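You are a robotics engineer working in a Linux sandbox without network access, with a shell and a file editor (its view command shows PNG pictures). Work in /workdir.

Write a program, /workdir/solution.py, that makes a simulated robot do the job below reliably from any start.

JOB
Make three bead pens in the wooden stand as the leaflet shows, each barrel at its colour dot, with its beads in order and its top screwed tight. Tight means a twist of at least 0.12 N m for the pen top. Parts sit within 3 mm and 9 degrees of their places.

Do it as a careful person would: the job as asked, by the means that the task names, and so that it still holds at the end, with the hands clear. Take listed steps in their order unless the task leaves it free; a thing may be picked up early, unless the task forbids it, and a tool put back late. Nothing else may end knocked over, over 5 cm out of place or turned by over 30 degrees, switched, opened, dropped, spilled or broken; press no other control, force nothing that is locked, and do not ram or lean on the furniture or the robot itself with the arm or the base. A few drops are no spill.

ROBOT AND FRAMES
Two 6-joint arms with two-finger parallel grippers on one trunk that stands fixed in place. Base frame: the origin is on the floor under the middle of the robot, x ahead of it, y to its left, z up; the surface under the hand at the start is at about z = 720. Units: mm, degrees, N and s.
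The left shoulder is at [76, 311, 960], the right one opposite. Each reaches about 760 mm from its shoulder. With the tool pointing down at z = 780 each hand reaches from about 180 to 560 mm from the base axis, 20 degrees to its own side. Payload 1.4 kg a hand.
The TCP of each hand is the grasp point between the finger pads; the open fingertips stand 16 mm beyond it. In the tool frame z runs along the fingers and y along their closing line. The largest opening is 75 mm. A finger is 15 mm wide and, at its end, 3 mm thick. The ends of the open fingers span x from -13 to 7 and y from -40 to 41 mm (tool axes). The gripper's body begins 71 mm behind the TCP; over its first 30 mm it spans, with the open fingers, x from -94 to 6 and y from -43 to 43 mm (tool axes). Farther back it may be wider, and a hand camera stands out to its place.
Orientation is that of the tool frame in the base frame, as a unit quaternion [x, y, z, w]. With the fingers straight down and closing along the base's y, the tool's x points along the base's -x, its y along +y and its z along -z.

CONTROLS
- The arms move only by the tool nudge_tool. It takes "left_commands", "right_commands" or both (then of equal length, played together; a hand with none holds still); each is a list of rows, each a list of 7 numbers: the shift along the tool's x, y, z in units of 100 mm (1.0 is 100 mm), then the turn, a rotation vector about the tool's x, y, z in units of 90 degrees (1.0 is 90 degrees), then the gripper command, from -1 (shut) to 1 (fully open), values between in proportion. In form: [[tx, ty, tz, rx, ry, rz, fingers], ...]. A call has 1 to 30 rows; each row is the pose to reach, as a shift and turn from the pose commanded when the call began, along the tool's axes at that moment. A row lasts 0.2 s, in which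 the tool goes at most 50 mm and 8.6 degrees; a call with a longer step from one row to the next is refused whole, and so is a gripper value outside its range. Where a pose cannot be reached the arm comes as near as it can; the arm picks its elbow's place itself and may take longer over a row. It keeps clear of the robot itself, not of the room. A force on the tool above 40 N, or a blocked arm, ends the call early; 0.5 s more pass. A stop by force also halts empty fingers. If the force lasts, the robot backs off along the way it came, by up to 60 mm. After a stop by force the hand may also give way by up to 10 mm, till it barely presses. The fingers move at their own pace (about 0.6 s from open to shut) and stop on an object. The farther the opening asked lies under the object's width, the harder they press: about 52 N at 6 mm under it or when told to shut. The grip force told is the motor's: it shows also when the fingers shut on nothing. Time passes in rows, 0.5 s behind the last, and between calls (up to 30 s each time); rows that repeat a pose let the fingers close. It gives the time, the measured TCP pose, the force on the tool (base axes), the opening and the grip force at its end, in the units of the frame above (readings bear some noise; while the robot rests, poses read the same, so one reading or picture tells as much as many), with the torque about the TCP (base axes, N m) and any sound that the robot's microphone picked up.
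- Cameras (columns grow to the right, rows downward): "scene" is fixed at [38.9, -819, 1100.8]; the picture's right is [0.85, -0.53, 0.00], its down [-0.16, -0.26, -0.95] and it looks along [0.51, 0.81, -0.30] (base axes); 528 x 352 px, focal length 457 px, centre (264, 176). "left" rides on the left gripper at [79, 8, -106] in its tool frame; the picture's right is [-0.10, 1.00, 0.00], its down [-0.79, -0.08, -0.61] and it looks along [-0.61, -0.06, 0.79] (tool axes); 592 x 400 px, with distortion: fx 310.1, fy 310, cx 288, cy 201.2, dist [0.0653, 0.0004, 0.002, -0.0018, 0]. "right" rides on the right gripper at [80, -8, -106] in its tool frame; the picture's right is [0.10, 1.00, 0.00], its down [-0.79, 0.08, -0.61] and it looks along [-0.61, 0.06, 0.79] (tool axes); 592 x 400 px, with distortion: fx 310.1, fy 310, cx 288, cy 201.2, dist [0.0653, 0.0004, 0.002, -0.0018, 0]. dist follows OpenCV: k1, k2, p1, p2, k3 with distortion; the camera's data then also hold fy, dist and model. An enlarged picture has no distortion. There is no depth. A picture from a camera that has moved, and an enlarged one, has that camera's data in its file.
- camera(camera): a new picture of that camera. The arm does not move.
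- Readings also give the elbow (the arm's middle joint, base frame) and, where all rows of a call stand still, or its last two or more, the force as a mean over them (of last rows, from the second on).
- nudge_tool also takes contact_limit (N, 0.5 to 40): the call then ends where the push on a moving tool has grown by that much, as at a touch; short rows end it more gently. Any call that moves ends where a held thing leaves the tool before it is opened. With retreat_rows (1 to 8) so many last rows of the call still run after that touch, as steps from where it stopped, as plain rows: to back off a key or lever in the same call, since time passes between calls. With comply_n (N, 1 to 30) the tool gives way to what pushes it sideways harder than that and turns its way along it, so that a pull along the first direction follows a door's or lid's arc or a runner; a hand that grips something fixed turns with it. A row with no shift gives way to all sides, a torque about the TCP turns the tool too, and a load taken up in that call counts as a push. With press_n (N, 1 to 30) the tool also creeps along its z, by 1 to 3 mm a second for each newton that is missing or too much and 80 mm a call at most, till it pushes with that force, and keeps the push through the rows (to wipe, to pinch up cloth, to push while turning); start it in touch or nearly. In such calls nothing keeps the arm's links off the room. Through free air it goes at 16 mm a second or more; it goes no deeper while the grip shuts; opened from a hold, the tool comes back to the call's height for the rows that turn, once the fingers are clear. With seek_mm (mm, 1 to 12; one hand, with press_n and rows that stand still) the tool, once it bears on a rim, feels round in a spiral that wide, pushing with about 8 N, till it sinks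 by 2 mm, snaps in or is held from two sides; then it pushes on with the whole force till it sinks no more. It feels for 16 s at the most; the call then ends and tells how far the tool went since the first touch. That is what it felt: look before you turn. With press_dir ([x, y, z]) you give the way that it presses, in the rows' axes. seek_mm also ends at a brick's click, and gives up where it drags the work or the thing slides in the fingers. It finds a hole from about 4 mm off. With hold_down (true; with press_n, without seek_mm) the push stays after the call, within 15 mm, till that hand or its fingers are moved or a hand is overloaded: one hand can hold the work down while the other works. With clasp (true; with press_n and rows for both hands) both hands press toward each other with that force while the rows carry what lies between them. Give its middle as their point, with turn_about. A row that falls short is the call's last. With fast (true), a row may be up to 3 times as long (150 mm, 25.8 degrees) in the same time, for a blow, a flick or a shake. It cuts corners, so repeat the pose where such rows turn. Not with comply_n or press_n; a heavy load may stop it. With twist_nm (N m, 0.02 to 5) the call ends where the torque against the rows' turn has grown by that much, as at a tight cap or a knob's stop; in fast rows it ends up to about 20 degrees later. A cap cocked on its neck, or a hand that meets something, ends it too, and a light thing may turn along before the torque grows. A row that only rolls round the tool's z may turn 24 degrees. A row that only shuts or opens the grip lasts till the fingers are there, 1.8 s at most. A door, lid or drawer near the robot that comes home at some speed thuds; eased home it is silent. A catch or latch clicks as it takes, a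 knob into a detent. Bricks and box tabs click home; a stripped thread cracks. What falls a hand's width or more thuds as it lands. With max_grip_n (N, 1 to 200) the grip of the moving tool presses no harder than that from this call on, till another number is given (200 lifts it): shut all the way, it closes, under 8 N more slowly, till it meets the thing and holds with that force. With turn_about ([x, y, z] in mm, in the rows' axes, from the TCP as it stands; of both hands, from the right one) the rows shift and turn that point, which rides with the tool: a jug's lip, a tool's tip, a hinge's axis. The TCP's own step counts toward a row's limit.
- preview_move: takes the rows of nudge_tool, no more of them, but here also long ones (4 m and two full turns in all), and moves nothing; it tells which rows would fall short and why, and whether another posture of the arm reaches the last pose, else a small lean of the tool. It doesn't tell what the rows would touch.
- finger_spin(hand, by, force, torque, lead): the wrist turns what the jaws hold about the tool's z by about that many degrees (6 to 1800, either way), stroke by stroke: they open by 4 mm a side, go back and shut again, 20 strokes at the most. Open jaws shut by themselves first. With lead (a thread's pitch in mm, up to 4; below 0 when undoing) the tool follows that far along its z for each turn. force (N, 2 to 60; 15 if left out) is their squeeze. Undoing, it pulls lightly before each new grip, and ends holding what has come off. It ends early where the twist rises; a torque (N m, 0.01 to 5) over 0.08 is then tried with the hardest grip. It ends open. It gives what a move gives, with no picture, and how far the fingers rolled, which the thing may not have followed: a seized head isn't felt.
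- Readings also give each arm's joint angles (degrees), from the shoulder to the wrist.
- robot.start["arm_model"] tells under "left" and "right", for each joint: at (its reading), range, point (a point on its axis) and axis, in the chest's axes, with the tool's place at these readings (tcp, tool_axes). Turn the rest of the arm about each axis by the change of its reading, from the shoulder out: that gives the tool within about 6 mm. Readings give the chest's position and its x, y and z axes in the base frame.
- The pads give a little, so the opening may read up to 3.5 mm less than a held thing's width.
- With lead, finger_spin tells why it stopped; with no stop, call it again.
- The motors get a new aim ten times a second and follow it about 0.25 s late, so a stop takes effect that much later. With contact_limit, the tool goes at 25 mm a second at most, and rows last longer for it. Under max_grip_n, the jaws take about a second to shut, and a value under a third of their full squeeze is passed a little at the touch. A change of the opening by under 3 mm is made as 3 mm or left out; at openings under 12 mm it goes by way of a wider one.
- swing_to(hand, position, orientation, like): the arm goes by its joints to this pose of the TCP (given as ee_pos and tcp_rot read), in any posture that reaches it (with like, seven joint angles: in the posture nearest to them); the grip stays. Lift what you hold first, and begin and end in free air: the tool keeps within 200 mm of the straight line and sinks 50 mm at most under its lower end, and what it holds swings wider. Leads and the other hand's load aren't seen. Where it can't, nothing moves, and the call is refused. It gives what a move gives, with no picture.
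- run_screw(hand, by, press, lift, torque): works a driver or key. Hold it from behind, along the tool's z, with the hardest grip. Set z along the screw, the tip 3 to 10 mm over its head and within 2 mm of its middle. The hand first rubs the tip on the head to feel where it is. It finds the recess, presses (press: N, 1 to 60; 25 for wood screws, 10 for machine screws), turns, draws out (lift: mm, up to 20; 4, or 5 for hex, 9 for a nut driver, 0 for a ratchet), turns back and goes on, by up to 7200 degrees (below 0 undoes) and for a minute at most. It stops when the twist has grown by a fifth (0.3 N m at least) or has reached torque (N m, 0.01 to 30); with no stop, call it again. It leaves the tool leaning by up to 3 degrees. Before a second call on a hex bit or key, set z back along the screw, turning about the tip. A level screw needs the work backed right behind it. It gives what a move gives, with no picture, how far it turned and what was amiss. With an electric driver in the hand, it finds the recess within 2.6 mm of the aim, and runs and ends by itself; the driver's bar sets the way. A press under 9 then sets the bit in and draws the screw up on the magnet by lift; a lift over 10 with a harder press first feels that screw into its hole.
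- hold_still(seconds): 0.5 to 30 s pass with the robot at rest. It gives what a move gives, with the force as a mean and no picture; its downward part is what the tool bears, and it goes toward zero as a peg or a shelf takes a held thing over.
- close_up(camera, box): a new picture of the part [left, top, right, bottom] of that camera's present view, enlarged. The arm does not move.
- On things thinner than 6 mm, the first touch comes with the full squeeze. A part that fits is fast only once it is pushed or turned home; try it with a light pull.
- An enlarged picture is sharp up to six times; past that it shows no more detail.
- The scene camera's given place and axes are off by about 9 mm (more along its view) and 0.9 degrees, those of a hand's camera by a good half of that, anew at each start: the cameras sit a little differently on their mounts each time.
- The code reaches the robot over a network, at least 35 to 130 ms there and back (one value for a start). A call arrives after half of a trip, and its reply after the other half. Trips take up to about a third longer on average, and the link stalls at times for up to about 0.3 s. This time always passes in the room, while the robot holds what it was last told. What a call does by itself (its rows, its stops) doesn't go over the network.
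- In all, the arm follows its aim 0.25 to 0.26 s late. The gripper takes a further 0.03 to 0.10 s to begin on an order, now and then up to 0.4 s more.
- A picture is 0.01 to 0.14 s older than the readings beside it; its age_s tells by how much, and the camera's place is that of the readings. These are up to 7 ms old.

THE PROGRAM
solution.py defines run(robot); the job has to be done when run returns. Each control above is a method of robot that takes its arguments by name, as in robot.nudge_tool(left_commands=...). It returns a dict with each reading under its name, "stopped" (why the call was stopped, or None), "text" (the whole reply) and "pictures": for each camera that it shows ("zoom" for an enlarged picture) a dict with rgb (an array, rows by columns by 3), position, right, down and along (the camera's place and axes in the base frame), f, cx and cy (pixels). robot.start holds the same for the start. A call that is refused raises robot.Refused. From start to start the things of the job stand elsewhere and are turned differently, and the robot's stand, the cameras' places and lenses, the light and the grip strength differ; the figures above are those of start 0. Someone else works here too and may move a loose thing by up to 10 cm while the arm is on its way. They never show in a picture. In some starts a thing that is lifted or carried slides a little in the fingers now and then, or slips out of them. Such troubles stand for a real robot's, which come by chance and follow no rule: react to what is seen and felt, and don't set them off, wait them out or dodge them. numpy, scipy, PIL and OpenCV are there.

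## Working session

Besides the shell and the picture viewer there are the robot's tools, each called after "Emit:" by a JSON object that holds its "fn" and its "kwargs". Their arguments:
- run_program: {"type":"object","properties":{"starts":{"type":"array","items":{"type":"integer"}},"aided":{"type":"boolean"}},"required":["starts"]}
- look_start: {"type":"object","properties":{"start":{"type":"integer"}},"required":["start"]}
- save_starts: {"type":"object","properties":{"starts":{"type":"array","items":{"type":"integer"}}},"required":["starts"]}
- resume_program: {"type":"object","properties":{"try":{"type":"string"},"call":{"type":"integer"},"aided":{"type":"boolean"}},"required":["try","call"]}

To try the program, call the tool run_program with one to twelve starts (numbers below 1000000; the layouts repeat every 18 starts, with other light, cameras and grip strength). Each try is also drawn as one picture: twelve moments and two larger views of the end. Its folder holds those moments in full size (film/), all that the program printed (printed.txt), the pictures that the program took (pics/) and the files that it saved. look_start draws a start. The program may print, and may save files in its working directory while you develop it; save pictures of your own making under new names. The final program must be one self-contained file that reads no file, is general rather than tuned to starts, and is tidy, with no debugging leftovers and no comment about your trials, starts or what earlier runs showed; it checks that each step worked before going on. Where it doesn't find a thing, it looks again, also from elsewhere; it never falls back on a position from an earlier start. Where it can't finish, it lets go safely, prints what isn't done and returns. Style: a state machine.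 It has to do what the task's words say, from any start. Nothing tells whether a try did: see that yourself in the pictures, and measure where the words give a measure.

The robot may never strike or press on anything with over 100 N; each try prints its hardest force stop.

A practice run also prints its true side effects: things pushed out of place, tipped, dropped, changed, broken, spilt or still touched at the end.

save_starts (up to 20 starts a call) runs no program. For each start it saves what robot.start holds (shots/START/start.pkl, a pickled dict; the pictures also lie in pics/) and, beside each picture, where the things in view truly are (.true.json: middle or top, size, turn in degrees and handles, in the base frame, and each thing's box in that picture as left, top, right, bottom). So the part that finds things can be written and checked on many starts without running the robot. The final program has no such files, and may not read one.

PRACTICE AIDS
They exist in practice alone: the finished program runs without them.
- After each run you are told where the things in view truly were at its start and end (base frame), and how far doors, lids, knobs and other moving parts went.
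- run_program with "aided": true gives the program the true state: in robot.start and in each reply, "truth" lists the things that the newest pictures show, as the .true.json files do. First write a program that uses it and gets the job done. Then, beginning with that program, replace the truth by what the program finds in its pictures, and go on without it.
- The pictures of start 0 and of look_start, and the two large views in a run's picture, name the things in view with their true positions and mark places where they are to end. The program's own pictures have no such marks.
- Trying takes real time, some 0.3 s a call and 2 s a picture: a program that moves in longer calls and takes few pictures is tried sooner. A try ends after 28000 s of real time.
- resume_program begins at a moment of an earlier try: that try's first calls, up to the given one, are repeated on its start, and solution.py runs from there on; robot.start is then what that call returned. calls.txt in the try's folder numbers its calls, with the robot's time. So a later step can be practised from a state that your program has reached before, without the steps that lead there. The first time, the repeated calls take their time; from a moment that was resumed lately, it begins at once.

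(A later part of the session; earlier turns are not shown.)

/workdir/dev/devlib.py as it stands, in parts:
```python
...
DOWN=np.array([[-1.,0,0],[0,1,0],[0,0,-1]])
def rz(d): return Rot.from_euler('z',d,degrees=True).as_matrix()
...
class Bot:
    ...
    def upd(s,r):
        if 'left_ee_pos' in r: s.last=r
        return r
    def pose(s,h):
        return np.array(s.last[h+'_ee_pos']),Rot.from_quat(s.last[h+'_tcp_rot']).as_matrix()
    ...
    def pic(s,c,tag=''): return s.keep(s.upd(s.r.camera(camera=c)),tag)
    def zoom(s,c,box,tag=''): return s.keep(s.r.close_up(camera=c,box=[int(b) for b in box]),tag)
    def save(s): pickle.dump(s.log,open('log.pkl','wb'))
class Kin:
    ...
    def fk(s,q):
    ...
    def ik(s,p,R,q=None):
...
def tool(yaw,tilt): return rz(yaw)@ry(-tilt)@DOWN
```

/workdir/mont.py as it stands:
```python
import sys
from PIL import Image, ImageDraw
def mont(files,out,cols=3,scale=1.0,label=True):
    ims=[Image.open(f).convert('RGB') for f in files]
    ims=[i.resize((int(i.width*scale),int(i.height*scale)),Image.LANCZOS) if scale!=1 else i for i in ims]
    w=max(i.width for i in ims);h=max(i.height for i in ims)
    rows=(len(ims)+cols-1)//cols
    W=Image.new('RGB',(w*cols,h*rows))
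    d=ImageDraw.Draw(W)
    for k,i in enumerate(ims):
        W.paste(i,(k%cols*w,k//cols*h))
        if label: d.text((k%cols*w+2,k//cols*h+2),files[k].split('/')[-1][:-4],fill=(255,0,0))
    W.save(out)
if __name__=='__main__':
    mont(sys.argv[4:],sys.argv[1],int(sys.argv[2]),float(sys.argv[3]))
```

Emit:
{"fn": "run_program", "kwargs": {"starts": [0]}}

```text
start 0: the program ran to its end; ended at 68 s after 66 calls; force stops 0; side effects: none; picture: runs/005_start0/film.png
truly, at the start (base frame, mm): pen barrel middle [595.0, -370.0, 796.0], turned -90.0 degrees; round bead middle [465.0, 195.0, 733.0], turned -90.0 degrees; faceted bead middle [428.0, -328.0, 733.0], turned 148.0 degrees; flat bead middle [405.0, 250.0, 730.0], turned -90.0 degrees; round bead middle [540.0, 159.0, 733.0], turned -65.0 degrees; pen barrel middle [595.0, -270.0, 796.0], turned -90.0 degrees; round bead middle [375.0, -276.0, 733.0], turned -122.0 degrees; flat bead middle [427.0, 107.0, 730.0], turned 34.0 degrees; round bead middle [575.0, 245.0, 733.0], turned -3.0 degrees; faceted bead middle [488.0, 84.0, 733.0], turned -115.0 degrees; pen barrel middle [595.0, -320.0, 796.0], turned -90.0 degrees; faceted bead middle [434.0, 198.0, 733.0], turned -176.0 degrees; round bead middle [525.0, 195.0, 733.0], turned -90.0 degrees; round bead middle [442.0, -445.0, 733.0], turned -83.0 degrees; flat bead middle [473.0, 233.0, 730.0], turned 78.0 degrees; pen top middle [435.0, 0.0, 733.0], turned 177.0 degrees
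truly, at the end (base frame, mm): pen barrel middle [595.0, -370.0, 796.0], turned -90.0 degrees; round bead middle [465.0, 195.0, 733.0], turned -90.0 degrees; faceted bead middle [428.0, -328.0, 733.0], turned 148.0 degrees; flat bead middle [405.0, 250.0, 730.0], turned -90.0 degrees; round bead middle [540.0, 159.0, 733.0], turned -65.0 degrees; pen barrel middle [595.0, -270.0, 796.0], turned -90.0 degrees; round bead middle [375.0, -276.0, 733.0], turned -122.0 degrees; flat bead middle [427.0, 107.0, 730.0], turned 34.0 degrees; round bead middle [575.0, 245.0, 733.0], turned -3.0 degrees; faceted bead middle [488.0, 84.0, 733.0], turned -115.0 degrees; pen barrel middle [595.0, -320.0, 796.0], turned -90.0 degrees; faceted bead middle [434.0, 198.0, 733.0], turned -176.0 degrees; round bead middle [525.0, 195.0, 733.0], turned -90.0 degrees; round bead middle [442.0, -445.0, 733.0], turned -83.0 degrees; flat bead middle [473.0, 233.0, 730.0], turned 78.0 degrees; pen top middle [435.0, 0.0, 733.0], turned 177.0 degrees
T [-0.03, 0.06, -0.08] w 74.9 0.0 [22.5, 24.4, 0.0, 98.6, 26.0, 91.6, 2.6] None
0
1
[[-0.1 -0.1 -0.3 -0.3  0.5  3.   3.2  4.7]
 [-0.1 -0.2 -0.3 -0.8 -1.4 -1.2 -1.2 -1.3]
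 [-0.9 -1.4 -3.3 -4.6 -5.9 -5.  -5.  -6. ]]
 11.0 right [ 484.2 -130.   882.7] [  5.24 -30.17  19.1 ] F [-4.8, -1.5, -0.2] T [0.0, 0.02, -0.06] w 74.9 0.0 [22.1, 26.0, 0.0, 97.5, 26.0, 91.3, 2.2] None
0
-1
[[ 0.1  0.1  0.1  0.1  0.1 -0.1 -0.1 -0.5]
 [ 0.  -0.1  0.   0.   0.1  0.5  0.3  0.6]
 [ 0.1  0.2  0.2  0.3  0.3  0.3  0.3  0. ]]
 17.5 right [ 483.7 -129.4  882.7] [  5.24 -30.17  19.1 ] F [2.3, 1.0, 1.2] T [-0.02, 0.04, -0.03] w 74.9 0.1 [22.2, 25.9, 0.0, 97.6, 26.0, 91.3, 2.2] None
1
1
[[-0.8 -0.9 -1.2 -1.3 -1.4 -1.5 -2.3 -2.3]
 [ 0.4  0.4  0.9  1.2  1.3  1.5  3.6  3.7]
 [-0.6 -0.7 -0.7 -0.7 -0.7 -0.8 -0.8 -0.9]]
 23.9 right [ 481.4 -125.7  881.8] [  5.24 -29.93  19.57] F [-0.2, -0.5, 0.2] T [0.01, 0.01, 0.07] w 74.9 0.1 [22.8, 26.0, 0.0, 97.7, 26.1, 91.4, 2.4] None
1
-1
[[-0.1 -0.1  0.1  0.   0.4  0.6  0.6  0.6]
 [ 0.1  0.  -0.6 -0.5 -1.2 -1.9 -2.  -2.3]
 [ 0.   0.1  0.   0.   0.  -0.2 -0.3 -0.3]]
 30.4 right [ 482.  -128.   881.5] [  5.24 -29.94  19.34] F [2.0, 1.8, 1.4] T [-0.03, 0.04, -0.03] w 74.9 0.1 [22.4, 25.9, 0.0, 97.8, 26.0, 91.3, 2.3] None
2
1
[[-0.4 -0.5 -0.6 -0.5 -0.8 -1.4 -1.9 -2.7]
 [-0.1 -0.4 -0.4 -0.6 -0.7 -0.9 -1.  -1.6]
 [-0.3 -0.2 -0.2 -0.2 -0.2 -0.4 -0.8 -0.6]]
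 37.1 right [ 479.3 -129.6  880.9] [  5.12 -29.22  19.21] F [-0.4, -0.2, -1.6] T [-0.01, -0.07, -0.02] w 74.9 0.0 [22.4, 25.9, 0.0, 97.8, 26.8, 91.3, 2.3] None
2
-1
[[ 0.   0.   0.   0.1  0.   0.   0.   0. ]
 [ 0.   0.   0.1  0.  -0.1  0.   0.   0. ]
 [ 0.   0.   0.   0.   0.  -0.1 -0.1 -0.2]]
 43.5 right [ 479.3 -129.6  880.7] [  5.12 -29.33  19.2 ] F [0.7, 0.9, 0.8] T [-0.04, 0.01, -0.03] w 74.9 0.1 [22.4, 25.9, 0.0, 97.9, 26.7, 91.3, 2.3] None
[15.  0.  0.] [12.1 -0.5  2.3] [ 491.4 -130.1  883. ]
[-15.   0.   0.] [-12.3  -2.2 -11.7] [ 479.1 -132.3  871.3]
[-15.   0.   0.] [-14.8  -0.9  -0.1] [ 464.3 -133.2  871.2]
[15.  0.  0.] [13.6  2.9 12.2] [ 477.9 -130.3  883.4]
[ 0. 15.  0.] [ 2.6 12.5  0.2] [ 480.5 -117.8  883.6]
[  0. -15.   0.] [ 2.7 -7.  -0.2] [ 483.2 -124.8  883.4]
[  0. -15.   0.] [ -1.9 -18.   -7.8] [ 481.3 -142.8  875.6]
[ 0. 15.  0.] [-3.2  8.6 -0.1] [ 478.1 -134.2  875.5]
[ 0.  0. 15.] [-0.7  0.3  6.7] [ 477.4 -133.9  882.2]
[  0.   0. -15.] [3.6 1.4 0.8] [ 481.  -132.5  883. ]
[  0.   0. -15.] [ 2.2  1.1 -5.8] [ 483.2 -131.4  877.2]
[ 0.  0. 15.] [-4.  -1.5 -1. ] [ 479.2 -132.9  876.2]
```

```bash
cd /workdir; d=$(ls -d runs/* | tail -1); head -c 2200 $d/printed.txt; ls $d/pics
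```

```text
go 2.0 right [ 473.9 -130.7  886.9] [  5.01 -29.22  18.27] F [-0.2, 0.8, 1.8] T [-0.04, 0.08, -0.04] w 74.9 0.0 [22.6, 24.4, 0.0, 98.6, 27.6, 91.8, 3.5] None
zero 2.8 right [ 479.6 -128.5  888.9] [  5.24 -30.65  18.99] F [-1.2, -0.1, 1.1] T [-0.04, 0.05, -0.04] w 74.9 0.1 [22.6, 24.4, 0.0, 98.6, 26.0, 91.6, 2.6] None
zero 3.6 right [ 479.6 -128.6  888.8] [  5.24 -30.65  18.99] F [-0.2, 0.1, 2.6] T [-0.02, 0.06, -0.07] w 74.9 0.0 [22.6, 24.4, 0.0, 98.6, 26.0, 91.6, 2.6] None
zero 4.4 right [ 479.5 -128.7  888.7] [  5.24 -30.65  18.99] F [-0.2, -0.2, 1.8] T [-0.03, 0.06, -0.08] w 74.9 0.0 [22.5, 24.4, 0.0, 98.6, 26.0, 91.6, 2.6] None
0
1
[[-0.1 -0.1 -0.3 -0.3  0.5  3.   3.2  4.7]
 [-0.1 -0.2 -0.3 -0.8 -1.4 -1.2 -1.2 -1.3]
 [-0.9 -1.4 -3.3 -4.6 -5.9 -5.  -5.  -6. ]]
 11.0 right [ 484.2 -130.   882.7] [  5.24 -30.17  19.1 ] F [-4.8, -1.5, -0.2] T [0.0, 0.02, -0.06] w 74.9 0.0 [22.1, 26.0, 0.0, 97.5, 26.0, 91.3, 2.2] None
0
-1
[[ 0.1  0.1  0.1  0.1  0.1 -0.1 -0.1 -0.5]
 [ 0.  -0.1  0.   0.   0.1  0.5  0.3  0.6]
 [ 0.1  0.2  0.2  0.3  0.3  0.3  0.3  0. ]]
 17.5 right [ 483.7 -129.4  882.7] [  5.24 -30.17  19.1 ] F [2.3, 1.0, 1.2] T [-0.02, 0.04, -0.03] w 74.9 0.1 [22.2, 25.9, 0.0, 97.6, 26.0, 91.3, 2.2] None
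1
1
[[-0.8 -0.9 -1.2 -1.3 -1.4 -1.5 -2.3 -2.3]
 [ 0.4  0.4  0.9  1.2  1.3  1.5  3.6  3.7]
 [-0.6 -0.7 -0.7 -0.7 -0.7 -0.8 -0.8 -0.9]]
 23.9 right [ 481.4 -125.7  881.8] [  5.24 -29.93  19.57] F [-0.2, -0.5, 0.2] T [0.01, 0.01, 0.07] w 74.9 0.1 [22.8, 26.0, 0.0, 97.7, 26.1, 91.4, 2.4] None
1
-1
[[-0.1 -0.1  0.1  0.   0.4  0.6  0.6  0.6]
 [ 0.1  0.  -0.6 -0.5 -1.2 -1.9 -2.  -2.3]
 [ 0.   0.1  0.   0.   0.  -0.2 -0.3 -0.3]]
 30.4 right [ 482.  -128.   881.5] [  5.24 -29.94  19.34] F [2.0, 1.8, 1.4] T [-0.03, 0.04, -0.03] w 74.9 0.1 [22.4, 25.9, 0.0, 97.8, 26.0, 91.3, 2.3] None
2
1
[[-0.4 -0.5 -0.6 -0.5 -0.8 -1.4 -1.9 -2.7]
 [-0.1 -0.4 -0.4 -0.6 -0.7 -0.9 -1.  -1.6]
 [-0.3 -0.2 -0.2 -0.2 -0.2 -0.4 -0.8 -0.6]]
 37.1 right [ 479.3 -129.6  880.9] [  5.12 -29.22  19.21] F [-0.4, -0.2, -1.6] T [-0.01, -0.07, -0.02] w 74.9 0.0 [22.4, 25.9, 0.0, 97.8, 26.8, 91.3, 2.3] None
2
-1
[[ 0.   0.   0.   0.1  0.   0.   0.   0. ]
 [ 0.   0.   0.1  0.  -0.1  0.   0.   0. ]
 [ 0.   0.  000_left.json
000_left.png
000_right.json
000_right.png
000_scene.json
000_scene.png
005_right.json
005_right.png
077_scene.json
077_scene.png
```

```bash
cd /workdir/dev; python3 - <<'E'
from devlib import *
d=pickle.load(open('../shots/0/start.pkl','rb'))
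K=Kin(d['arm_model']['right'])
L=pickle.load(open('../runs/005_start0/log.pkl','rb'))
for t,r,l in L[1::8]:
    q=np.array(l['right_joint angles'])[[0,1,3,4,5,6]]
    p,R,J=K.fk(q); print(p-l['right_ee_pos'],Rot.from_matrix(R@Rot.from_quat(l['right_tcp_rot']).as_matrix().T).as_rotvec(degrees=True))
print(J)
# models of all starts, brought to zero
np.set_printoptions(precision=3)
for s in (0,1,2):
  for h in ('left','right'):
    d=pickle.load(open(f'../shots/{s}/start.pkl','rb')); K=Kin(d['arm_model'][h])
    p,R,J=K.fk(np.array([0,0,90,90,90,0.])); print(s,h,p,Rot.from_matrix(R@DOWN.T).as_rotvec(degrees=True))
print(J)
E
cd ..; cat > dev/e1.py <<'E'
class Arm:
    def __init__(s,b,h):
        s.b=b;s.h=h;s.K=Kin(b.r.start['arm_model'][h]); s.cp,s.cR=b.pose(h); s.qc=s.K.ik(s.cp,s.cR)[0]
    def q(s):
        p,R=s.b.pose(s.h); return s.K.ik(p,R,np.array(s.b.last[s.h+'_joint angles'])[[0,1,3,4,5,6]])[0]
    def play(s,qs,**kw):
        rows=[]
        for q in qs:
            p,R,_=s.K.fk(q)
            rows.append([*(s.cR.T@(p-s.cp)/100),*(Rot.from_matrix(s.cR.T@R).as_rotvec(degrees=True)/90),s.b.g[s.h]])
        r=s.b.upd(s.b.r.nudge_tool(**{s.h+'_commands':[[float(v) for v in r] for r in rows]},**kw))
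        s.cp,s.cR,s.qc=p,R,np.array(q)
        s.b.log.append((s.tag,np.array(qs),s.q(),{k:v for k,v in r.items() if k.startswith(s.h)}))
    def ramp(s,q,n=None,hold=1):
        n=n or int(np.abs(q-s.qc).max()/3)+1
        s.play([s.qc+(q-s.qc)*k/n for k in range(1,n+1)]+[q]*hold)
def run(robot):
    b=Bot(robot); h='right'; a=Arm(b,h)
    q0=a.K.ik(np.array([480,-130,900.]),tool(20,30))[0]
    a.tag='go'; a.ramp(q0)
    for j in range(6):
        a.tag=f'stair{j}'
        for sg,n in ((1,14),(-1,26),(1,12)):
            for i in range(n):
                q=a.qc.copy(); q[j]+=sg*(.2 if j<3 else .25); a.ramp(q,1,0)
    for k in range(6):
        a.tag='away'; a.ramp(q0+np.random.default_rng(k).uniform(-1,1,6)*[15,10,10,10,10,20]-[0,10,0,0,0,0]); a.ramp(q0)
        a.tag='dither'
        amp=np.linspace(2.2,.3,28)
        a.play([q0+np.array([.8,1,-1,1,1,1])*amp[i]*(-1)**i for i in range(28)]+[q0,q0])
    b.save()
E
cat dev/devlib.py dev/e1.py > solution.py
```

```text
[ 0.31 -0.26  0.19] [-0.03  0.   -0.02]
[-0.23 -0.1  -0.17] [-0.06  0.04 -0.03]
[-0.32  0.01  0.17] [-0.05  0.02  0.05]
[-0.29  0.12 -0.29] [ 0.03  0.02 -0.  ]
[ 0.01 -0.35  0.1 ] [ 0.02 -0.08 -0.05]
[-0.15  0.14 -0.18] [-0.06 -0.02  0.1 ]
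[ 0.04 -0.21 -0.01] [-0.06 -0.06  0.01]
[-0.08  0.05 -0.12] [0.05 0.03 0.17]
[[-2.9  -1.26 -5.12 -3.76  1.07 -0.27]
 [ 7.28 -0.51 -2.05 -1.5  -2.7   0.72]
 [ 0.   -7.49 -5.49 -1.34  0.01  0.  ]
 [ 0.   -0.37 -0.37 -0.37 -0.81  0.45]
 [ 0.    0.93  0.93  0.93 -0.33  0.17]
 [ 1.    0.    0.    0.   -0.48 -0.88]]
0 left [ 281.007  300.037 1043.717] [0.002 0.007 0.   ]
0 right [ 280.988 -300.054 1043.698] [-0.003  0.005  0.001]
1 left [ 280.979  299.969 1043.68 ] [-0.002 -0.003  0.002]
1 right [ 280.985 -299.932 1043.676] [-0.001  0.002  0.003]
2 left [ 280.989  299.949 1043.738] [-0.006 -0.002 -0.009]
2 right [ 280.972 -299.998 1043.766] [ 0.007 -0.003  0.002]
[[-0.     1.462 -3.146 -4.193  0.    -0.   ]
 [ 3.857  0.    -0.    -0.    -2.901  0.769]
 [ 0.    -3.507 -3.508  0.769 -0.     0.   ]
 [ 0.    -0.    -0.    -0.    -1.     0.   ]
 [ 0.     1.     1.     1.    -0.     0.   ]
 [ 1.     0.    -0.    -0.    -0.    -1.   ]]
```

Emit:
{"fn": "run_program", "kwargs": {"starts": [0], "aided": true}}

```text
start 0: the program ran to its end; ended at 320 s after 331 calls; force stops 0; side effects: none; picture: runs/006_start0/film.png
truly, at the start (base frame, mm): pen barrel middle [595.0, -370.0, 796.0], turned -90.0 degrees; round bead middle [465.0, 195.0, 733.0], turned -90.0 degrees; faceted bead middle [428.0, -328.0, 733.0], turned 148.0 degrees; flat bead middle [405.0, 250.0, 730.0], turned -90.0 degrees; round bead middle [540.0, 159.0, 733.0], turned -65.0 degrees; pen barrel middle [595.0, -270.0, 796.0], turned -90.0 degrees; round bead middle [375.0, -276.0, 733.0], turned -122.0 degrees; flat bead middle [427.0, 107.0, 730.0], turned 34.0 degrees; round bead middle [575.0, 245.0, 733.0], turned -3.0 degrees; faceted bead middle [488.0, 84.0,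 733.0], turned -115.0 degrees; pen barrel middle [595.0, -320.0, 796.0], turned -90.0 degrees; faceted bead middle [434.0, 198.0, 733.0], turned -176.0 degrees; round bead middle [525.0, 195.0, 733.0], turned -90.0 degrees; round bead middle [442.0, -445.0, 733.0], turned -83.0 degrees; flat bead middle [473.0, 233.0, 730.0], turned 78.0 degrees; pen top middle [435.0, 0.0, 733.0], turned 177.0 degrees
truly, at the end (base frame, mm): pen barrel middle [595.0, -370.0, 796.0], turned -90.0 degrees; round bead middle [465.0, 195.0, 733.0], turned -90.0 degrees; faceted bead middle [428.0, -328.0, 733.0], turned 148.0 degrees; flat bead middle [405.0, 250.0, 730.0], turned -90.0 degrees; round bead middle [540.0, 159.0, 733.0], turned -65.0 degrees; pen barrel middle [595.0, -270.0, 796.0], turned -90.0 degrees; round bead middle [375.0, -276.0, 733.0], turned -122.0 degrees; flat bead middle [427.0, 107.0, 730.0], turned 34.0 degrees; round bead middle [575.0, 245.0, 733.0], turned -3.0 degrees; faceted bead middle [488.0, 84.0, 733.0], turned -115.0 degrees; pen barrel middle [595.0, -320.0, 796.0], turned -90.0 degrees; faceted bead middle [434.0, 198.0, 733.0], turned -176.0 degrees; round bead middle [525.0, 195.0, 733.0], turned -90.0 degrees; round bead middle [442.0, -445.0, 733.0], turned -83.0 degrees; flat bead middle [473.0, 233.0, 730.0], turned 78.0 degrees; pen top middle [435.0, 0.0, 733.0], turned 177.0 degrees
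```

```bash
cd /workdir; d=$(ls -d runs/* | tail -1); cd dev; python3 - ../$d <<'E'
from devlib import *
import sys
L=pickle.load(open(sys.argv[1]+'/log.pkl','rb'))
q0=L[0][1][-1]
for j in range(6):
    S=[l for l in L if l[0]==f'stair{j}']
    print(j,'cmd',np.array([l[1][-1][j]-q0[j] for l in S])[[0,13,39,-1]]); print('   q',np.array([l[2][j]-q0[j] for l in S]))
    print('  others',np.ptp(np.array([l[2] for l in S]),axis=0))
for l in L:
    if l[0] in('go','away','dither'): print(l[0],l[2]-l[1][-1],l[3]['right_ee_pos'])
E
```

```text
0 cmd [ 0.2  2.8 -2.4  0. ]
   q [ 0.34  0.41  0.55  0.61  0.67  0.69  0.8   1.14  1.14  1.38  1.55  1.89  2.09  2.14  2.14  2.12  2.07  1.94  1.86  1.77  1.72  1.65  1.41  1.29  1.03  0.95
  0.74  0.47  0.12 -0.12 -0.28 -0.38 -0.64 -0.67 -0.82 -1.23 -1.32 -1.61 -2.01 -2.11 -2.14 -2.   -1.95 -1.83 -1.8  -1.73 -1.41 -1.22 -1.06 -0.81 -0.66 -0.3 ]
  others [4.28 0.33 0.44 0.76 0.34 0.54]
1 cmd [ 0.2  2.8 -2.4  0. ]
   q [-0.6  -0.75 -0.69 -0.67 -0.47 -0.48 -0.14  0.1   0.21  0.56  0.8   0.81  1.13  1.42  1.44  1.44  1.45  1.44  1.45  1.45  1.44  1.44  1.44  1.36  1.35  1.35
  1.36  0.81  0.7   0.71  0.74  0.41  0.13 -0.32 -0.47 -0.48 -0.85 -1.11 -1.1  -1.09 -1.09 -1.16 -1.17 -1.16 -1.15 -1.15 -1.06 -1.06 -1.09 -1.09 -1.08 -1.08]
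  others [0.23 2.62 0.59 0.61 0.28 0.22]
2 cmd [ 0.2  2.8 -2.4  0. ]
   q [ 0.89  0.73  0.79  1.15  1.35  1.4   1.67  1.95  2.14  2.42  2.49  2.58  2.9   3.24  3.27  3.26  3.26  3.17  3.03  3.02  3.08  2.99  2.91  2.44  2.11  2.06
  1.91  1.86  1.63  1.53  1.04  0.91  0.88  0.47 -0.   -0.05 -0.12 -0.36 -0.86 -1.05 -1.05 -1.02 -1.04 -1.02 -1.01 -0.81 -0.63 -0.49 -0.34 -0.28  0.05  0.4 ]
  others [0.22 0.29 4.33 0.32 0.27 0.3 ]
3 cmd [ 0.25  3.5  -3.    0.  ]
   q [-0.37 -0.38 -0.26 -0.28 -0.14 -0.18  0.7   0.67  0.9   0.86  1.33  1.58  2.13  2.1   2.08  2.07  1.98  2.01  1.99  1.99  2.07  2.    1.73  1.76  1.34  1.16
  0.61  0.63  0.13  0.16 -0.5  -0.5  -0.81 -0.81 -1.1  -1.51 -1.5  -1.91 -2.14 -2.32 -2.32 -2.3  -2.28 -2.29 -2.31 -2.38 -2.41 -2.41 -2.34 -1.88 -1.77 -1.24]
  others [0.19 0.22 0.26 4.54 0.25 0.21]
4 cmd [ 0.25  3.5  -3.    0.  ]
   q [-0.17 -0.21  0.15  0.39  0.51  0.92  1.02  1.4   1.39  1.86  1.95  2.21  2.41  2.83  2.82  2.95  2.84  2.85  2.55  2.57  2.44  2.44  2.22  1.83  1.48  1.49
  1.16  0.62  0.59  0.24  0.11 -0.12 -0.51 -0.78 -1.12 -1.11 -1.53 -1.88 -2.01 -2.37 -2.39 -2.23 -2.26 -2.08 -2.11 -2.14 -1.87 -1.78 -1.52 -0.91 -0.96 -0.53]
  others [0.27 0.25 0.39 0.48 5.33 0.16]
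5 cmd [ 0.25  3.5  -3.    0.  ]
   q [ 0.28  0.18  0.22  0.57  0.7   1.1   1.08  1.44  1.67  1.91  2.15  2.3   2.63  3.01  3.16  3.1   3.1   3.    2.87  2.82  2.64  2.27  2.17  1.39  1.3   1.3
  1.19  0.48  0.34  0.36 -0.07 -0.33 -0.33 -0.95 -0.95 -1.13 -1.73 -1.94 -2.06 -2.06 -2.03 -2.05 -1.99 -1.99 -1.94 -1.99 -2.   -1.55 -1.45 -1.4  -0.86 -0.86]
  others [0.26 0.19 0.34 0.35 0.31 5.22]
go [ 0.31 -0.92  0.25  1.02 -0.37  0.88] [474.3, -127.8, 904.1]
away [-0.48  1.14  0.89  0.37 -0.54 -0.88] [522.8, -82.7, 1090.4]
away [ 0.56 -1.02 -0.08 -1.1   0.89  0.87] [484.4, -125.4, 909.9]
dither [-0.01 -0.07  1.   -0.78  0.24  0.15] [478.3, -131.4, 896.0]
away [-0.29  0.84  2.03 -1.83  0.7   0.6 ] [474.4, -124.2, 920.1]
away [ 0.   -0.16  0.34  0.36 -0.44 -0.73] [476.9, -130.5, 898.8]
dither [-0.08 -0.12  1.16 -0.67  0.13 -0.01] [477.3, -132.2, 895.3]
away [ 0.04  0.57  0.15  0.64 -0.75 -1.02] [500.6, -179.9, 977.2]
away [-0.56 -1.4   2.14 -1.5   0.47  0.81] [478.4, -136.2, 900.6]
dither [ 0.02 -0.46  1.07 -0.82  0.15 -0.06] [478.4, -131.0, 898.6]
away [ 0.26  0.56 -0.11 -1.18  0.64  0.37] [478.4, -207.1, 972.6]
away [-0.39 -1.03  1.59  0.42 -0.7  -0.54] [472.2, -134.7, 898.2]
dither [-0.12 -0.24  0.81 -0.33  0.02 -0.03] [477.9, -132.0, 897.7]
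away [ 0.08  0.56  0.74  0.25 -0.46  0.77] [422.9, -52.0, 922.0]
away [ 0.13 -1.55  1.94 -1.34  0.64 -0.74] [477.5, -132.5, 902.6]
dither [ 0.09 -0.88  1.29 -0.64  0.11  0.14] [476.8, -130.8, 900.3]
away [0.05 0.66 0.74 0.13 1.01 0.94] [448.1, -41.1, 925.9]
away [ 0.43 -1.27  1.33 -2.11 -0.42 -0.46] [480.9, -125.0, 905.2]
dither [-0.01 -0.41  1.47 -1.06  0.12  0.04] [477.3, -131.5, 896.3]
```

```bash
cd /workdir; cat > dev/arm0.py <<'E'
class Arm:
    def __init__(s,b,h):
        s.b=b;s.h=h;s.K=Kin(b.r.start['arm_model'][h]); s.cp,s.cR=b.pose(h); s.qc=s.K.ik(s.cp,s.cR)[0]; s.tag=''
    def q(s):
        p,R=s.b.pose(s.h); q0=np.array(s.b.last[s.h+'_joint angles'])[[0,1,3,4,5,6]]
        p0,R0,J=s.K.fk(q0)
        A=np.vstack([J[:3]/.06,J[3:]/.05,np.eye(6)/.04]); e=np.r_[(p-p0)/.06,Rot.from_matrix(R@R0.T).as_rotvec(degrees=True)/.05,np.zeros(6)]
        return q0+np.linalg.lstsq(A,e,rcond=None)[0]
    def play(s,qs,**kw):
        rows=[]
        for q in qs:
            p,R,_=s.K.fk(q)
            rows.append([*(s.cR.T@(p-s.cp)/100),*(Rot.from_matrix(s.cR.T@R).as_rotvec(degrees=True)/90),s.b.g[s.h]])
        r=s.b.upd(s.b.r.nudge_tool(**{s.h+'_commands':[[float(v) for v in r] for r in rows]},**kw))
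        s.cp,s.cR,s.qc=p,R,np.array(q)
        s.b.log.append((s.tag,np.array(qs),s.q(),{k:v for k,v in r.items() if k.startswith(s.h)}))
        return r
    def ramp(s,q,n=None,hold=1,**kw):
        n=n or int(np.abs(q-s.qc).max()/3)+1
        qs=[s.qc+(q-s.qc)*k/n for k in range(1,n+1)]+[q]*hold
        for i in range(0,len(qs),30): r=s.play(qs[i:i+30],**kw)
        return r
    def to(s,p,R,**kw):
        q,e=s.K.ik(np.array(p,float),R,s.qc)
        if e>1: print('unreachable',p,e)
        return s.ramp(q,**kw)
def proj(c,P):
    d=np.array(P,float)-c['position']; z=d@c['along']
    return np.array([c['cx']+c['f']*(d@c['right'])/z,c['cy']+c['f']*(d@c['down'])/z])
def zoomat(b,h,c,P,k=6):
    u=proj(c,P); H,W=c['rgb'].shape[:2]; w,hh=W/k/2,H/k/2
    u=np.clip(u,[w,hh],[W-w,H-hh])
    return b.zoom(h,[u[0]-w,u[1]-hh,u[0]+w,u[1]+hh])
E
cat > dev/e1.py <<'E'
def run(robot):
    b=Bot(robot); h='right'; a=Arm(b,h)
    a.to([560,-320,890],tool(0,35)); c=b.pic(h)['pictures'][h]
    zoomat(b,h,c,[595,-320,866]); zoomat(b,h,c,[595,-320,840],2.5)
    a.to([480,-130,900],tool(20,30))
    a.to([490,-110,800],tool(10,10)); c=b.pic(h)['pictures'][h]; zoomat(b,h,c,[520,-110,760],4)
    a.to([428,-328,770],tool(0,0)); c=b.pic(h)['pictures'][h]; zoomat(b,h,c,[428,-328,733],4)
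    a.to([375,-276,770],tool(0,30)); c=b.pic(h)['pictures'][h]; zoomat(b,h,c,[375,-276,733],4)
    a.to([375,-200,830],tool(0,30))
    a.to([369,-68,770],tool(20,20)); c=b.pic(h)['pictures'][h]; zoomat(b,h,c,[369,-68,733],4)
    a.to([369,-68,900],tool(20,20))
    q0=a.K.ik(np.array([480,-130,900.]),tool(20,30))[0]
    a.tag='go'; a.ramp(q0); a.ramp(q0)
    off=np.array([0,-.3,1.1,-.5,.1,0])
    rng=np.random.default_rng(0)
    for j in range(5):
        a.tag=f'pulse{j}'
        for sg in (1,-1):
            for i in range(22):
                qm=a.q(); c=qm-off
                q=c.copy(); q[j]+=sg*([.6,1.3,.8,1,.6][j]+rng.uniform(-.3,.9))
                a.play([q,c])
    b.save()
E
cat dev/devlib.py dev/arm0.py dev/e1.py > solution.py
```

```text
(no output)
```

Emit:
{"fn": "run_program", "kwargs": {"starts": [0], "aided": true}}

```text
start 0: the program ran to its end; ended at 252 s after 241 calls; force stops 0; side effects: none; picture: runs/007_start0/film.png
truly, at the start (base frame, mm): pen barrel middle [595.0, -370.0, 796.0], turned -90.0 degrees; round bead middle [465.0, 195.0, 733.0], turned -90.0 degrees; faceted bead middle [428.0, -328.0, 733.0], turned 148.0 degrees; flat bead middle [405.0, 250.0, 730.0], turned -90.0 degrees; round bead middle [540.0, 159.0, 733.0], turned -65.0 degrees; pen barrel middle [595.0, -270.0, 796.0], turned -90.0 degrees; round bead middle [375.0, -276.0, 733.0], turned -122.0 degrees; flat bead middle [427.0, 107.0, 730.0], turned 34.0 degrees; round bead middle [575.0, 245.0, 733.0], turned -3.0 degrees; faceted bead middle [488.0, 84.0, 733.0], turned -115.0 degrees; pen barrel middle [595.0, -320.0, 796.0], turned -90.0 degrees; faceted bead middle [434.0, 198.0, 733.0], turned -176.0 degrees; round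 bead middle [525.0, 195.0, 733.0], turned -90.0 degrees; round bead middle [442.0, -445.0, 733.0], turned -83.0 degrees; flat bead middle [473.0, 233.0, 730.0], turned 78.0 degrees; pen top middle [435.0, 0.0, 733.0], turned 177.0 degrees
truly, at the end (base frame, mm): pen barrel middle [595.0, -370.0, 796.0], turned -90.0 degrees; round bead middle [465.0, 195.0, 733.0], turned -90.0 degrees; faceted bead middle [428.0, -328.0, 733.0], turned 148.0 degrees; flat bead middle [405.0, 250.0, 730.0], turned -90.0 degrees; round bead middle [540.0, 159.0, 733.0], turned -65.0 degrees; pen barrel middle [595.0, -270.0, 796.0], turned -90.0 degrees; round bead middle [375.0, -276.0, 733.0], turned -122.0 degrees; flat bead middle [427.0, 107.0, 730.0], turned 34.0 degrees; faceted bead middle [488.0, 84.0, 733.0], turned -115.0 degrees; pen barrel middle [595.0, -320.0, 796.0], turned -90.0 degrees; faceted bead middle [434.0, 198.0, 733.0], turned -176.0 degrees; round bead middle [525.0, 195.0, 733.0], turned -90.0 degrees; round bead middle [442.0, -445.0, 733.0], turned -83.0 degrees; flat bead middle [473.0, 233.0, 730.0], turned 78.0 degrees; pen top middle [435.0, 0.0, 733.0], turned 177.0 degrees; pen top middle [369.0, -68.0, 733.0], turned -173.0 degrees
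```

```bash
cd /workdir; d=$(ls -d runs/* | tail -1); python3 mont.py pics/m.png 3 1 $(ls $d/pics/*.png | grep -v /000_); cd dev; python3 - ../$d <<'E'
from devlib import *
import sys
L=pickle.load(open(sys.argv[1]+'/log.pkl','rb'))
for j in range(5):
    I=[i for i,l in enumerate(L) if l[0]==f'pulse{j}']
    e=np.array([L[i][1][0][j]-L[i][1][1][j] for i in I]); dq=np.array([L[i][2]-L[i-1][2] for i in I]); o=np.argsort(e)
    print(j,' '.join(f'{a:.2f}:{b:.2f}' for a,b in zip(e[o],dq[o,j]))); print('   others sd',dq.std(0),'mean',dq.mean(0))
E
```

```text
0 -1.50:-0.23 -1.48:-0.23 -1.42:-0.23 -1.37:-0.21 -1.17:-0.15 -1.13:-0.23 -1.12:-0.29 -1.10:-0.23 -1.08:-0.30 -1.08:-0.24 -1.04:-0.11 -1.01:-0.09 -0.99:-0.05 -0.93:-0.16 -0.88:-0.18 -0.77:-0.08 -0.76:-0.05 -0.73:0.01 -0.71:-0.05 -0.69:-0.09 -0.67:-0.13 -0.46:-0.11 0.30:-0.02 0.32:-0.02 0.33:-0.02 0.34:0.03 0.35:0.02 0.45:0.00 0.51:0.01 0.62:0.02 0.66:0.02 0.81:-0.06 0.95:0.01 0.95:0.01 1.03:0.03 1.06:-0.01 1.18:0.02 1.18:0.03 1.28:0.00 1.28:0.05 1.33:0.06 1.34:0.18 1.40:0.06 1.42:0.10
   others sd [0.11 0.03 0.19 0.04 0.04 0.03] mean [-0.07  0.   -0.13  0.01 -0.    0.  ]
1 -2.19:-0.00 -2.15:0.01 -2.14:0.03 -2.13:0.03 -2.12:0.01 -2.11:0.02 -1.94:0.02 -1.91:-0.01 -1.88:0.01 -1.85:-0.04 -1.75:-0.00 -1.74:0.02 -1.64:0.02 -1.60:0.01 -1.60:-0.01 -1.55:-0.00 -1.53:0.01 -1.51:-0.08 -1.50:-0.03 -1.44:-0.04 -1.24:-0.03 -1.13:0.01 1.06:0.02 1.07:0.02 1.10:0.00 1.11:0.02 1.18:0.01 1.24:0.00 1.27:0.00 1.28:0.00 1.29:0.01 1.36:0.09 1.40:0.11 1.47:0.03 1.49:0.03 1.54:0.03 1.70:0.10 1.75:-0.00 1.81:0.30 1.94:0.23 1.96:0.40 2.00:0.18 2.05:0.77 2.07:0.20
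   others sd [0.04 0.14 0.14 0.04 0.02 0.02] mean [-0.    0.06 -0.1   0.01 -0.   -0.  ]
2 -1.66:-0.91 -1.61:-0.70 -1.57:-0.93 -1.51:-1.10 -1.41:-0.61 -1.36:-0.71 -1.24:-1.17 -1.20:-0.69 -1.17:-0.00 -1.16:-0.40 -1.12:-0.53 -1.02:-0.53 -0.91:-0.31 -0.85:-0.20 -0.81:-0.54 -0.79:-0.13 -0.77:-0.03 -0.65:-0.52 -0.58:-0.37 -0.58:-0.12 -0.53:-0.02 -0.52:-0.07 0.52:-0.02 0.55:-0.01 0.64:-0.01 0.68:-0.23 0.78:-0.36 0.82:0.02 1.03:-0.01 1.08:-0.03 1.15:-0.04 1.37:-0.00 1.38:-0.01 1.46:-0.21 1.49:-0.09 1.54:-0.19 1.57:-0.07 1.61:-0.08 1.61:-0.05 1.62:-0.18 1.65:-0.80 1.66:-0.01 1.67:-0.01 1.68:-0.52
   others sd [0.05 0.03 0.33 0.05 0.03 0.03] mean [ 0.    0.   -0.31  0.01  0.    0.  ]
3 -1.89:0.03 -1.87:-0.01 -1.83:-0.09 -1.76:0.01 -1.76:-0.02 -1.74:-0.14 -1.74:-0.07 -1.67:-0.04 -1.63:-0.03 -1.54:-0.01 -1.31:-0.00 -1.29:0.05 -1.22:-0.01 -1.16:-0.00 -1.11:-0.00 -1.08:0.06 -1.07:0.05 -1.03:-0.05 -1.02:0.01 -0.92:-0.04 -0.85:-0.01 -0.77:-0.05 0.71:0.13 0.75:0.05 0.79:0.06 0.87:0.13 1.05:0.19 1.14:0.27 1.14:0.13 1.19:0.40 1.20:0.27 1.20:0.46 1.36:0.15 1.37:0.32 1.41:0.19 1.45:0.59 1.48:0.23 1.67:0.19 1.68:0.30 1.69:0.14 1.70:0.43 1.72:0.10 1.79:0.28 1.85:0.83
   others sd [0.06 0.02 0.2  0.19 0.04 0.02] mean [ 0.    0.   -0.23  0.12  0.   -0.  ]
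4 -1.47:-0.41 -1.45:-0.17 -1.40:-0.13 -1.35:-0.10 -1.22:-0.10 -1.19:-0.02 -1.17:0.03 -1.11:-0.12 -1.02:-0.00 -1.01:-0.05 -0.99:0.00 -0.90:0.02 -0.87:-0.06 -0.77:0.01 -0.77:-0.00 -0.68:-0.04 -0.53:0.00 -0.53:0.00 -0.51:0.00 -0.41:-0.03 -0.39:-0.01 -0.38:-0.02 0.31:0.11 0.41:0.00 0.47:0.04 0.50:0.03 0.53:0.02 0.60:0.07 0.77:-0.00 0.93:0.00 0.93:-0.00 0.97:0.05 0.99:-0.03 0.99:-0.03 1.10:-0.01 1.10:0.10 1.16:-0.02 1.20:-0.00 1.23:-0.00 1.33:0.11 1.39:0.07 1.41:0.08 1.45:0.10 1.48:0.19
   others sd [0.04 0.01 0.2  0.03 0.09 0.02] mean [-0.    0.   -0.15  0.01 -0.01  0.  ]
```

View /workdir/pics/m.png

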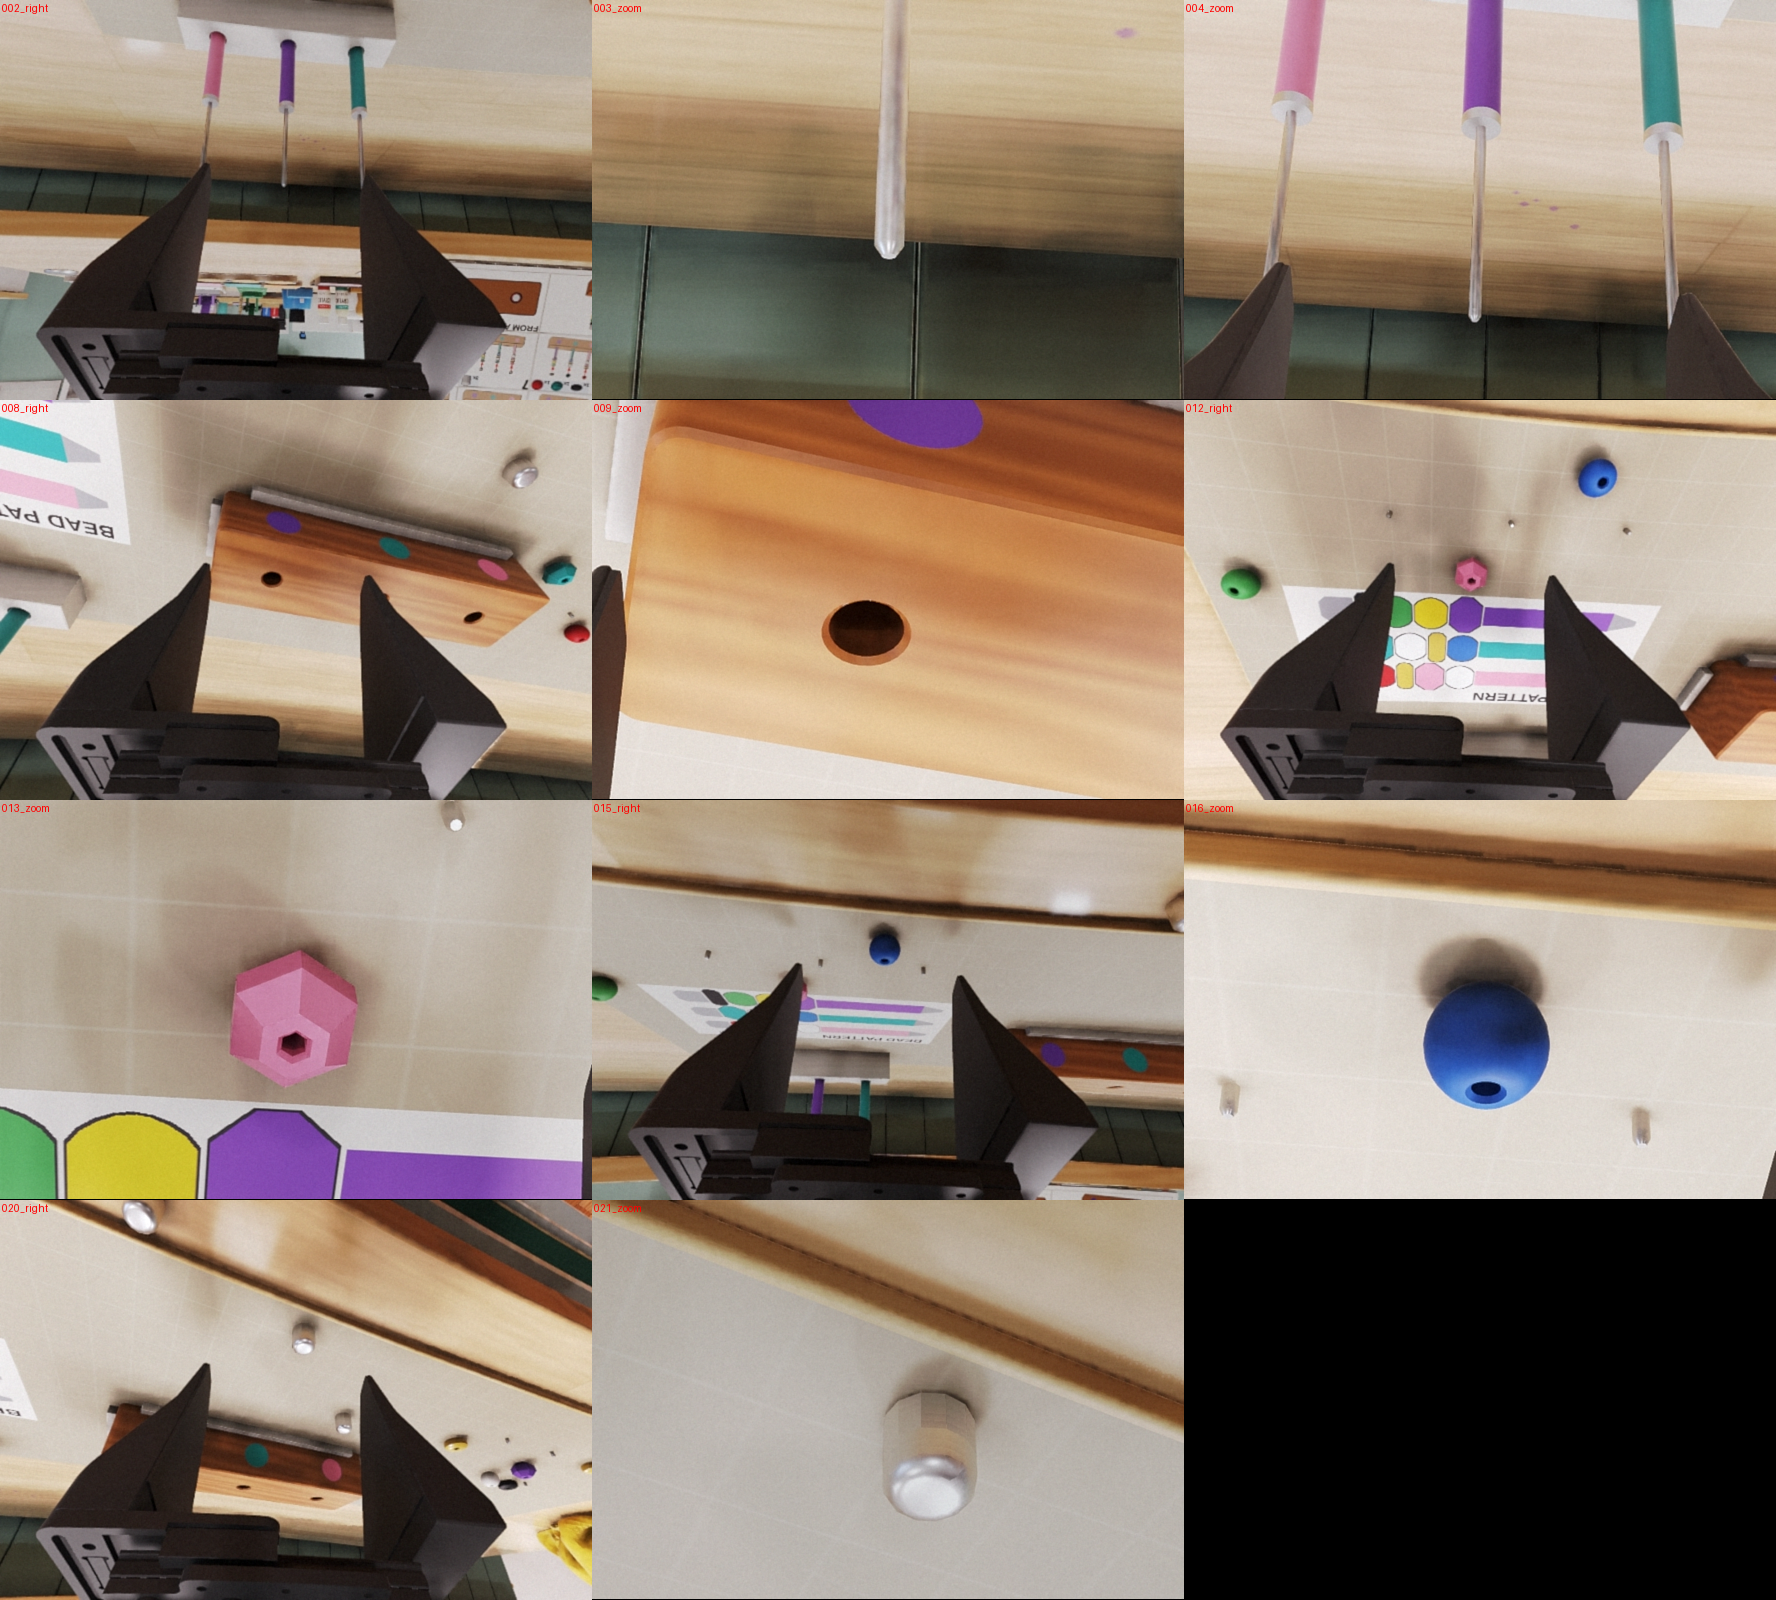

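```bash
cd /workdir; cat > dev/e1.py <<'E'
def run(robot):
    b=Bot(robot); rng=np.random.default_rng(1)
    T=robot.start['truth']; 
    print(type(T), T.keys() if isinstance(T,dict) else T[:2])
    things=T if isinstance(T,list) else sum([v['things'] if isinstance(v,dict) else v for v in T.values()],[])
    C=np.array([t['centre'] for t in things if 'bead' in t['name']]); mid=np.median(C,0); C=C[np.linalg.norm(C-mid,axis=1)<220].mean(0)
    A={h:Arm(b,h) for h in ('left','right')}
    A['right'].to([280,-350,950],tool(0,10))
    a=A['left']; n=0
    while n<45:
        th=rng.uniform(0,45); rad=np.degrees(np.arctan2(C[1]-300,C[0]-60)); yaw=rad+rng.uniform(-45,45); z=rng.uniform(775,900)
        el=np.radians(53-th+rng.uniform(10,20)); cam_z=z-79*np.sin(np.radians(th))+106*np.cos(np.radians(th))
        d=(cam_z-733)/np.tan(el)-79*np.cos(np.radians(th))-106*np.sin(np.radians(th))
        p=C-rz(yaw)@np.array([d,rng.uniform(-30,30),0]); p[2]=z
        if p[1]<C[1]-90 and z<830: continue
        if p[0]<250: continue
        q,e=a.K.ik(p,tool(yaw,th),a.qc)
        if e>1 or np.minimum(q-a.K.rng[:,0],a.K.rng[:,1]-q).min()<5: continue
        a.tag='go'; r=a.ramp(q,hold=2); b.pic('left','pic'); n+=1
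        if n%5==0:
            for k in range(2):
                dq=rng.choice([-3.5,3.5],6)
                a.ramp(q+dq); a.ramp(q,hold=2); b.pic('left','pic')
    b.save()
E
cat dev/devlib.py dev/arm0.py dev/e1.py > solution.py
```

```text
(no output)
```

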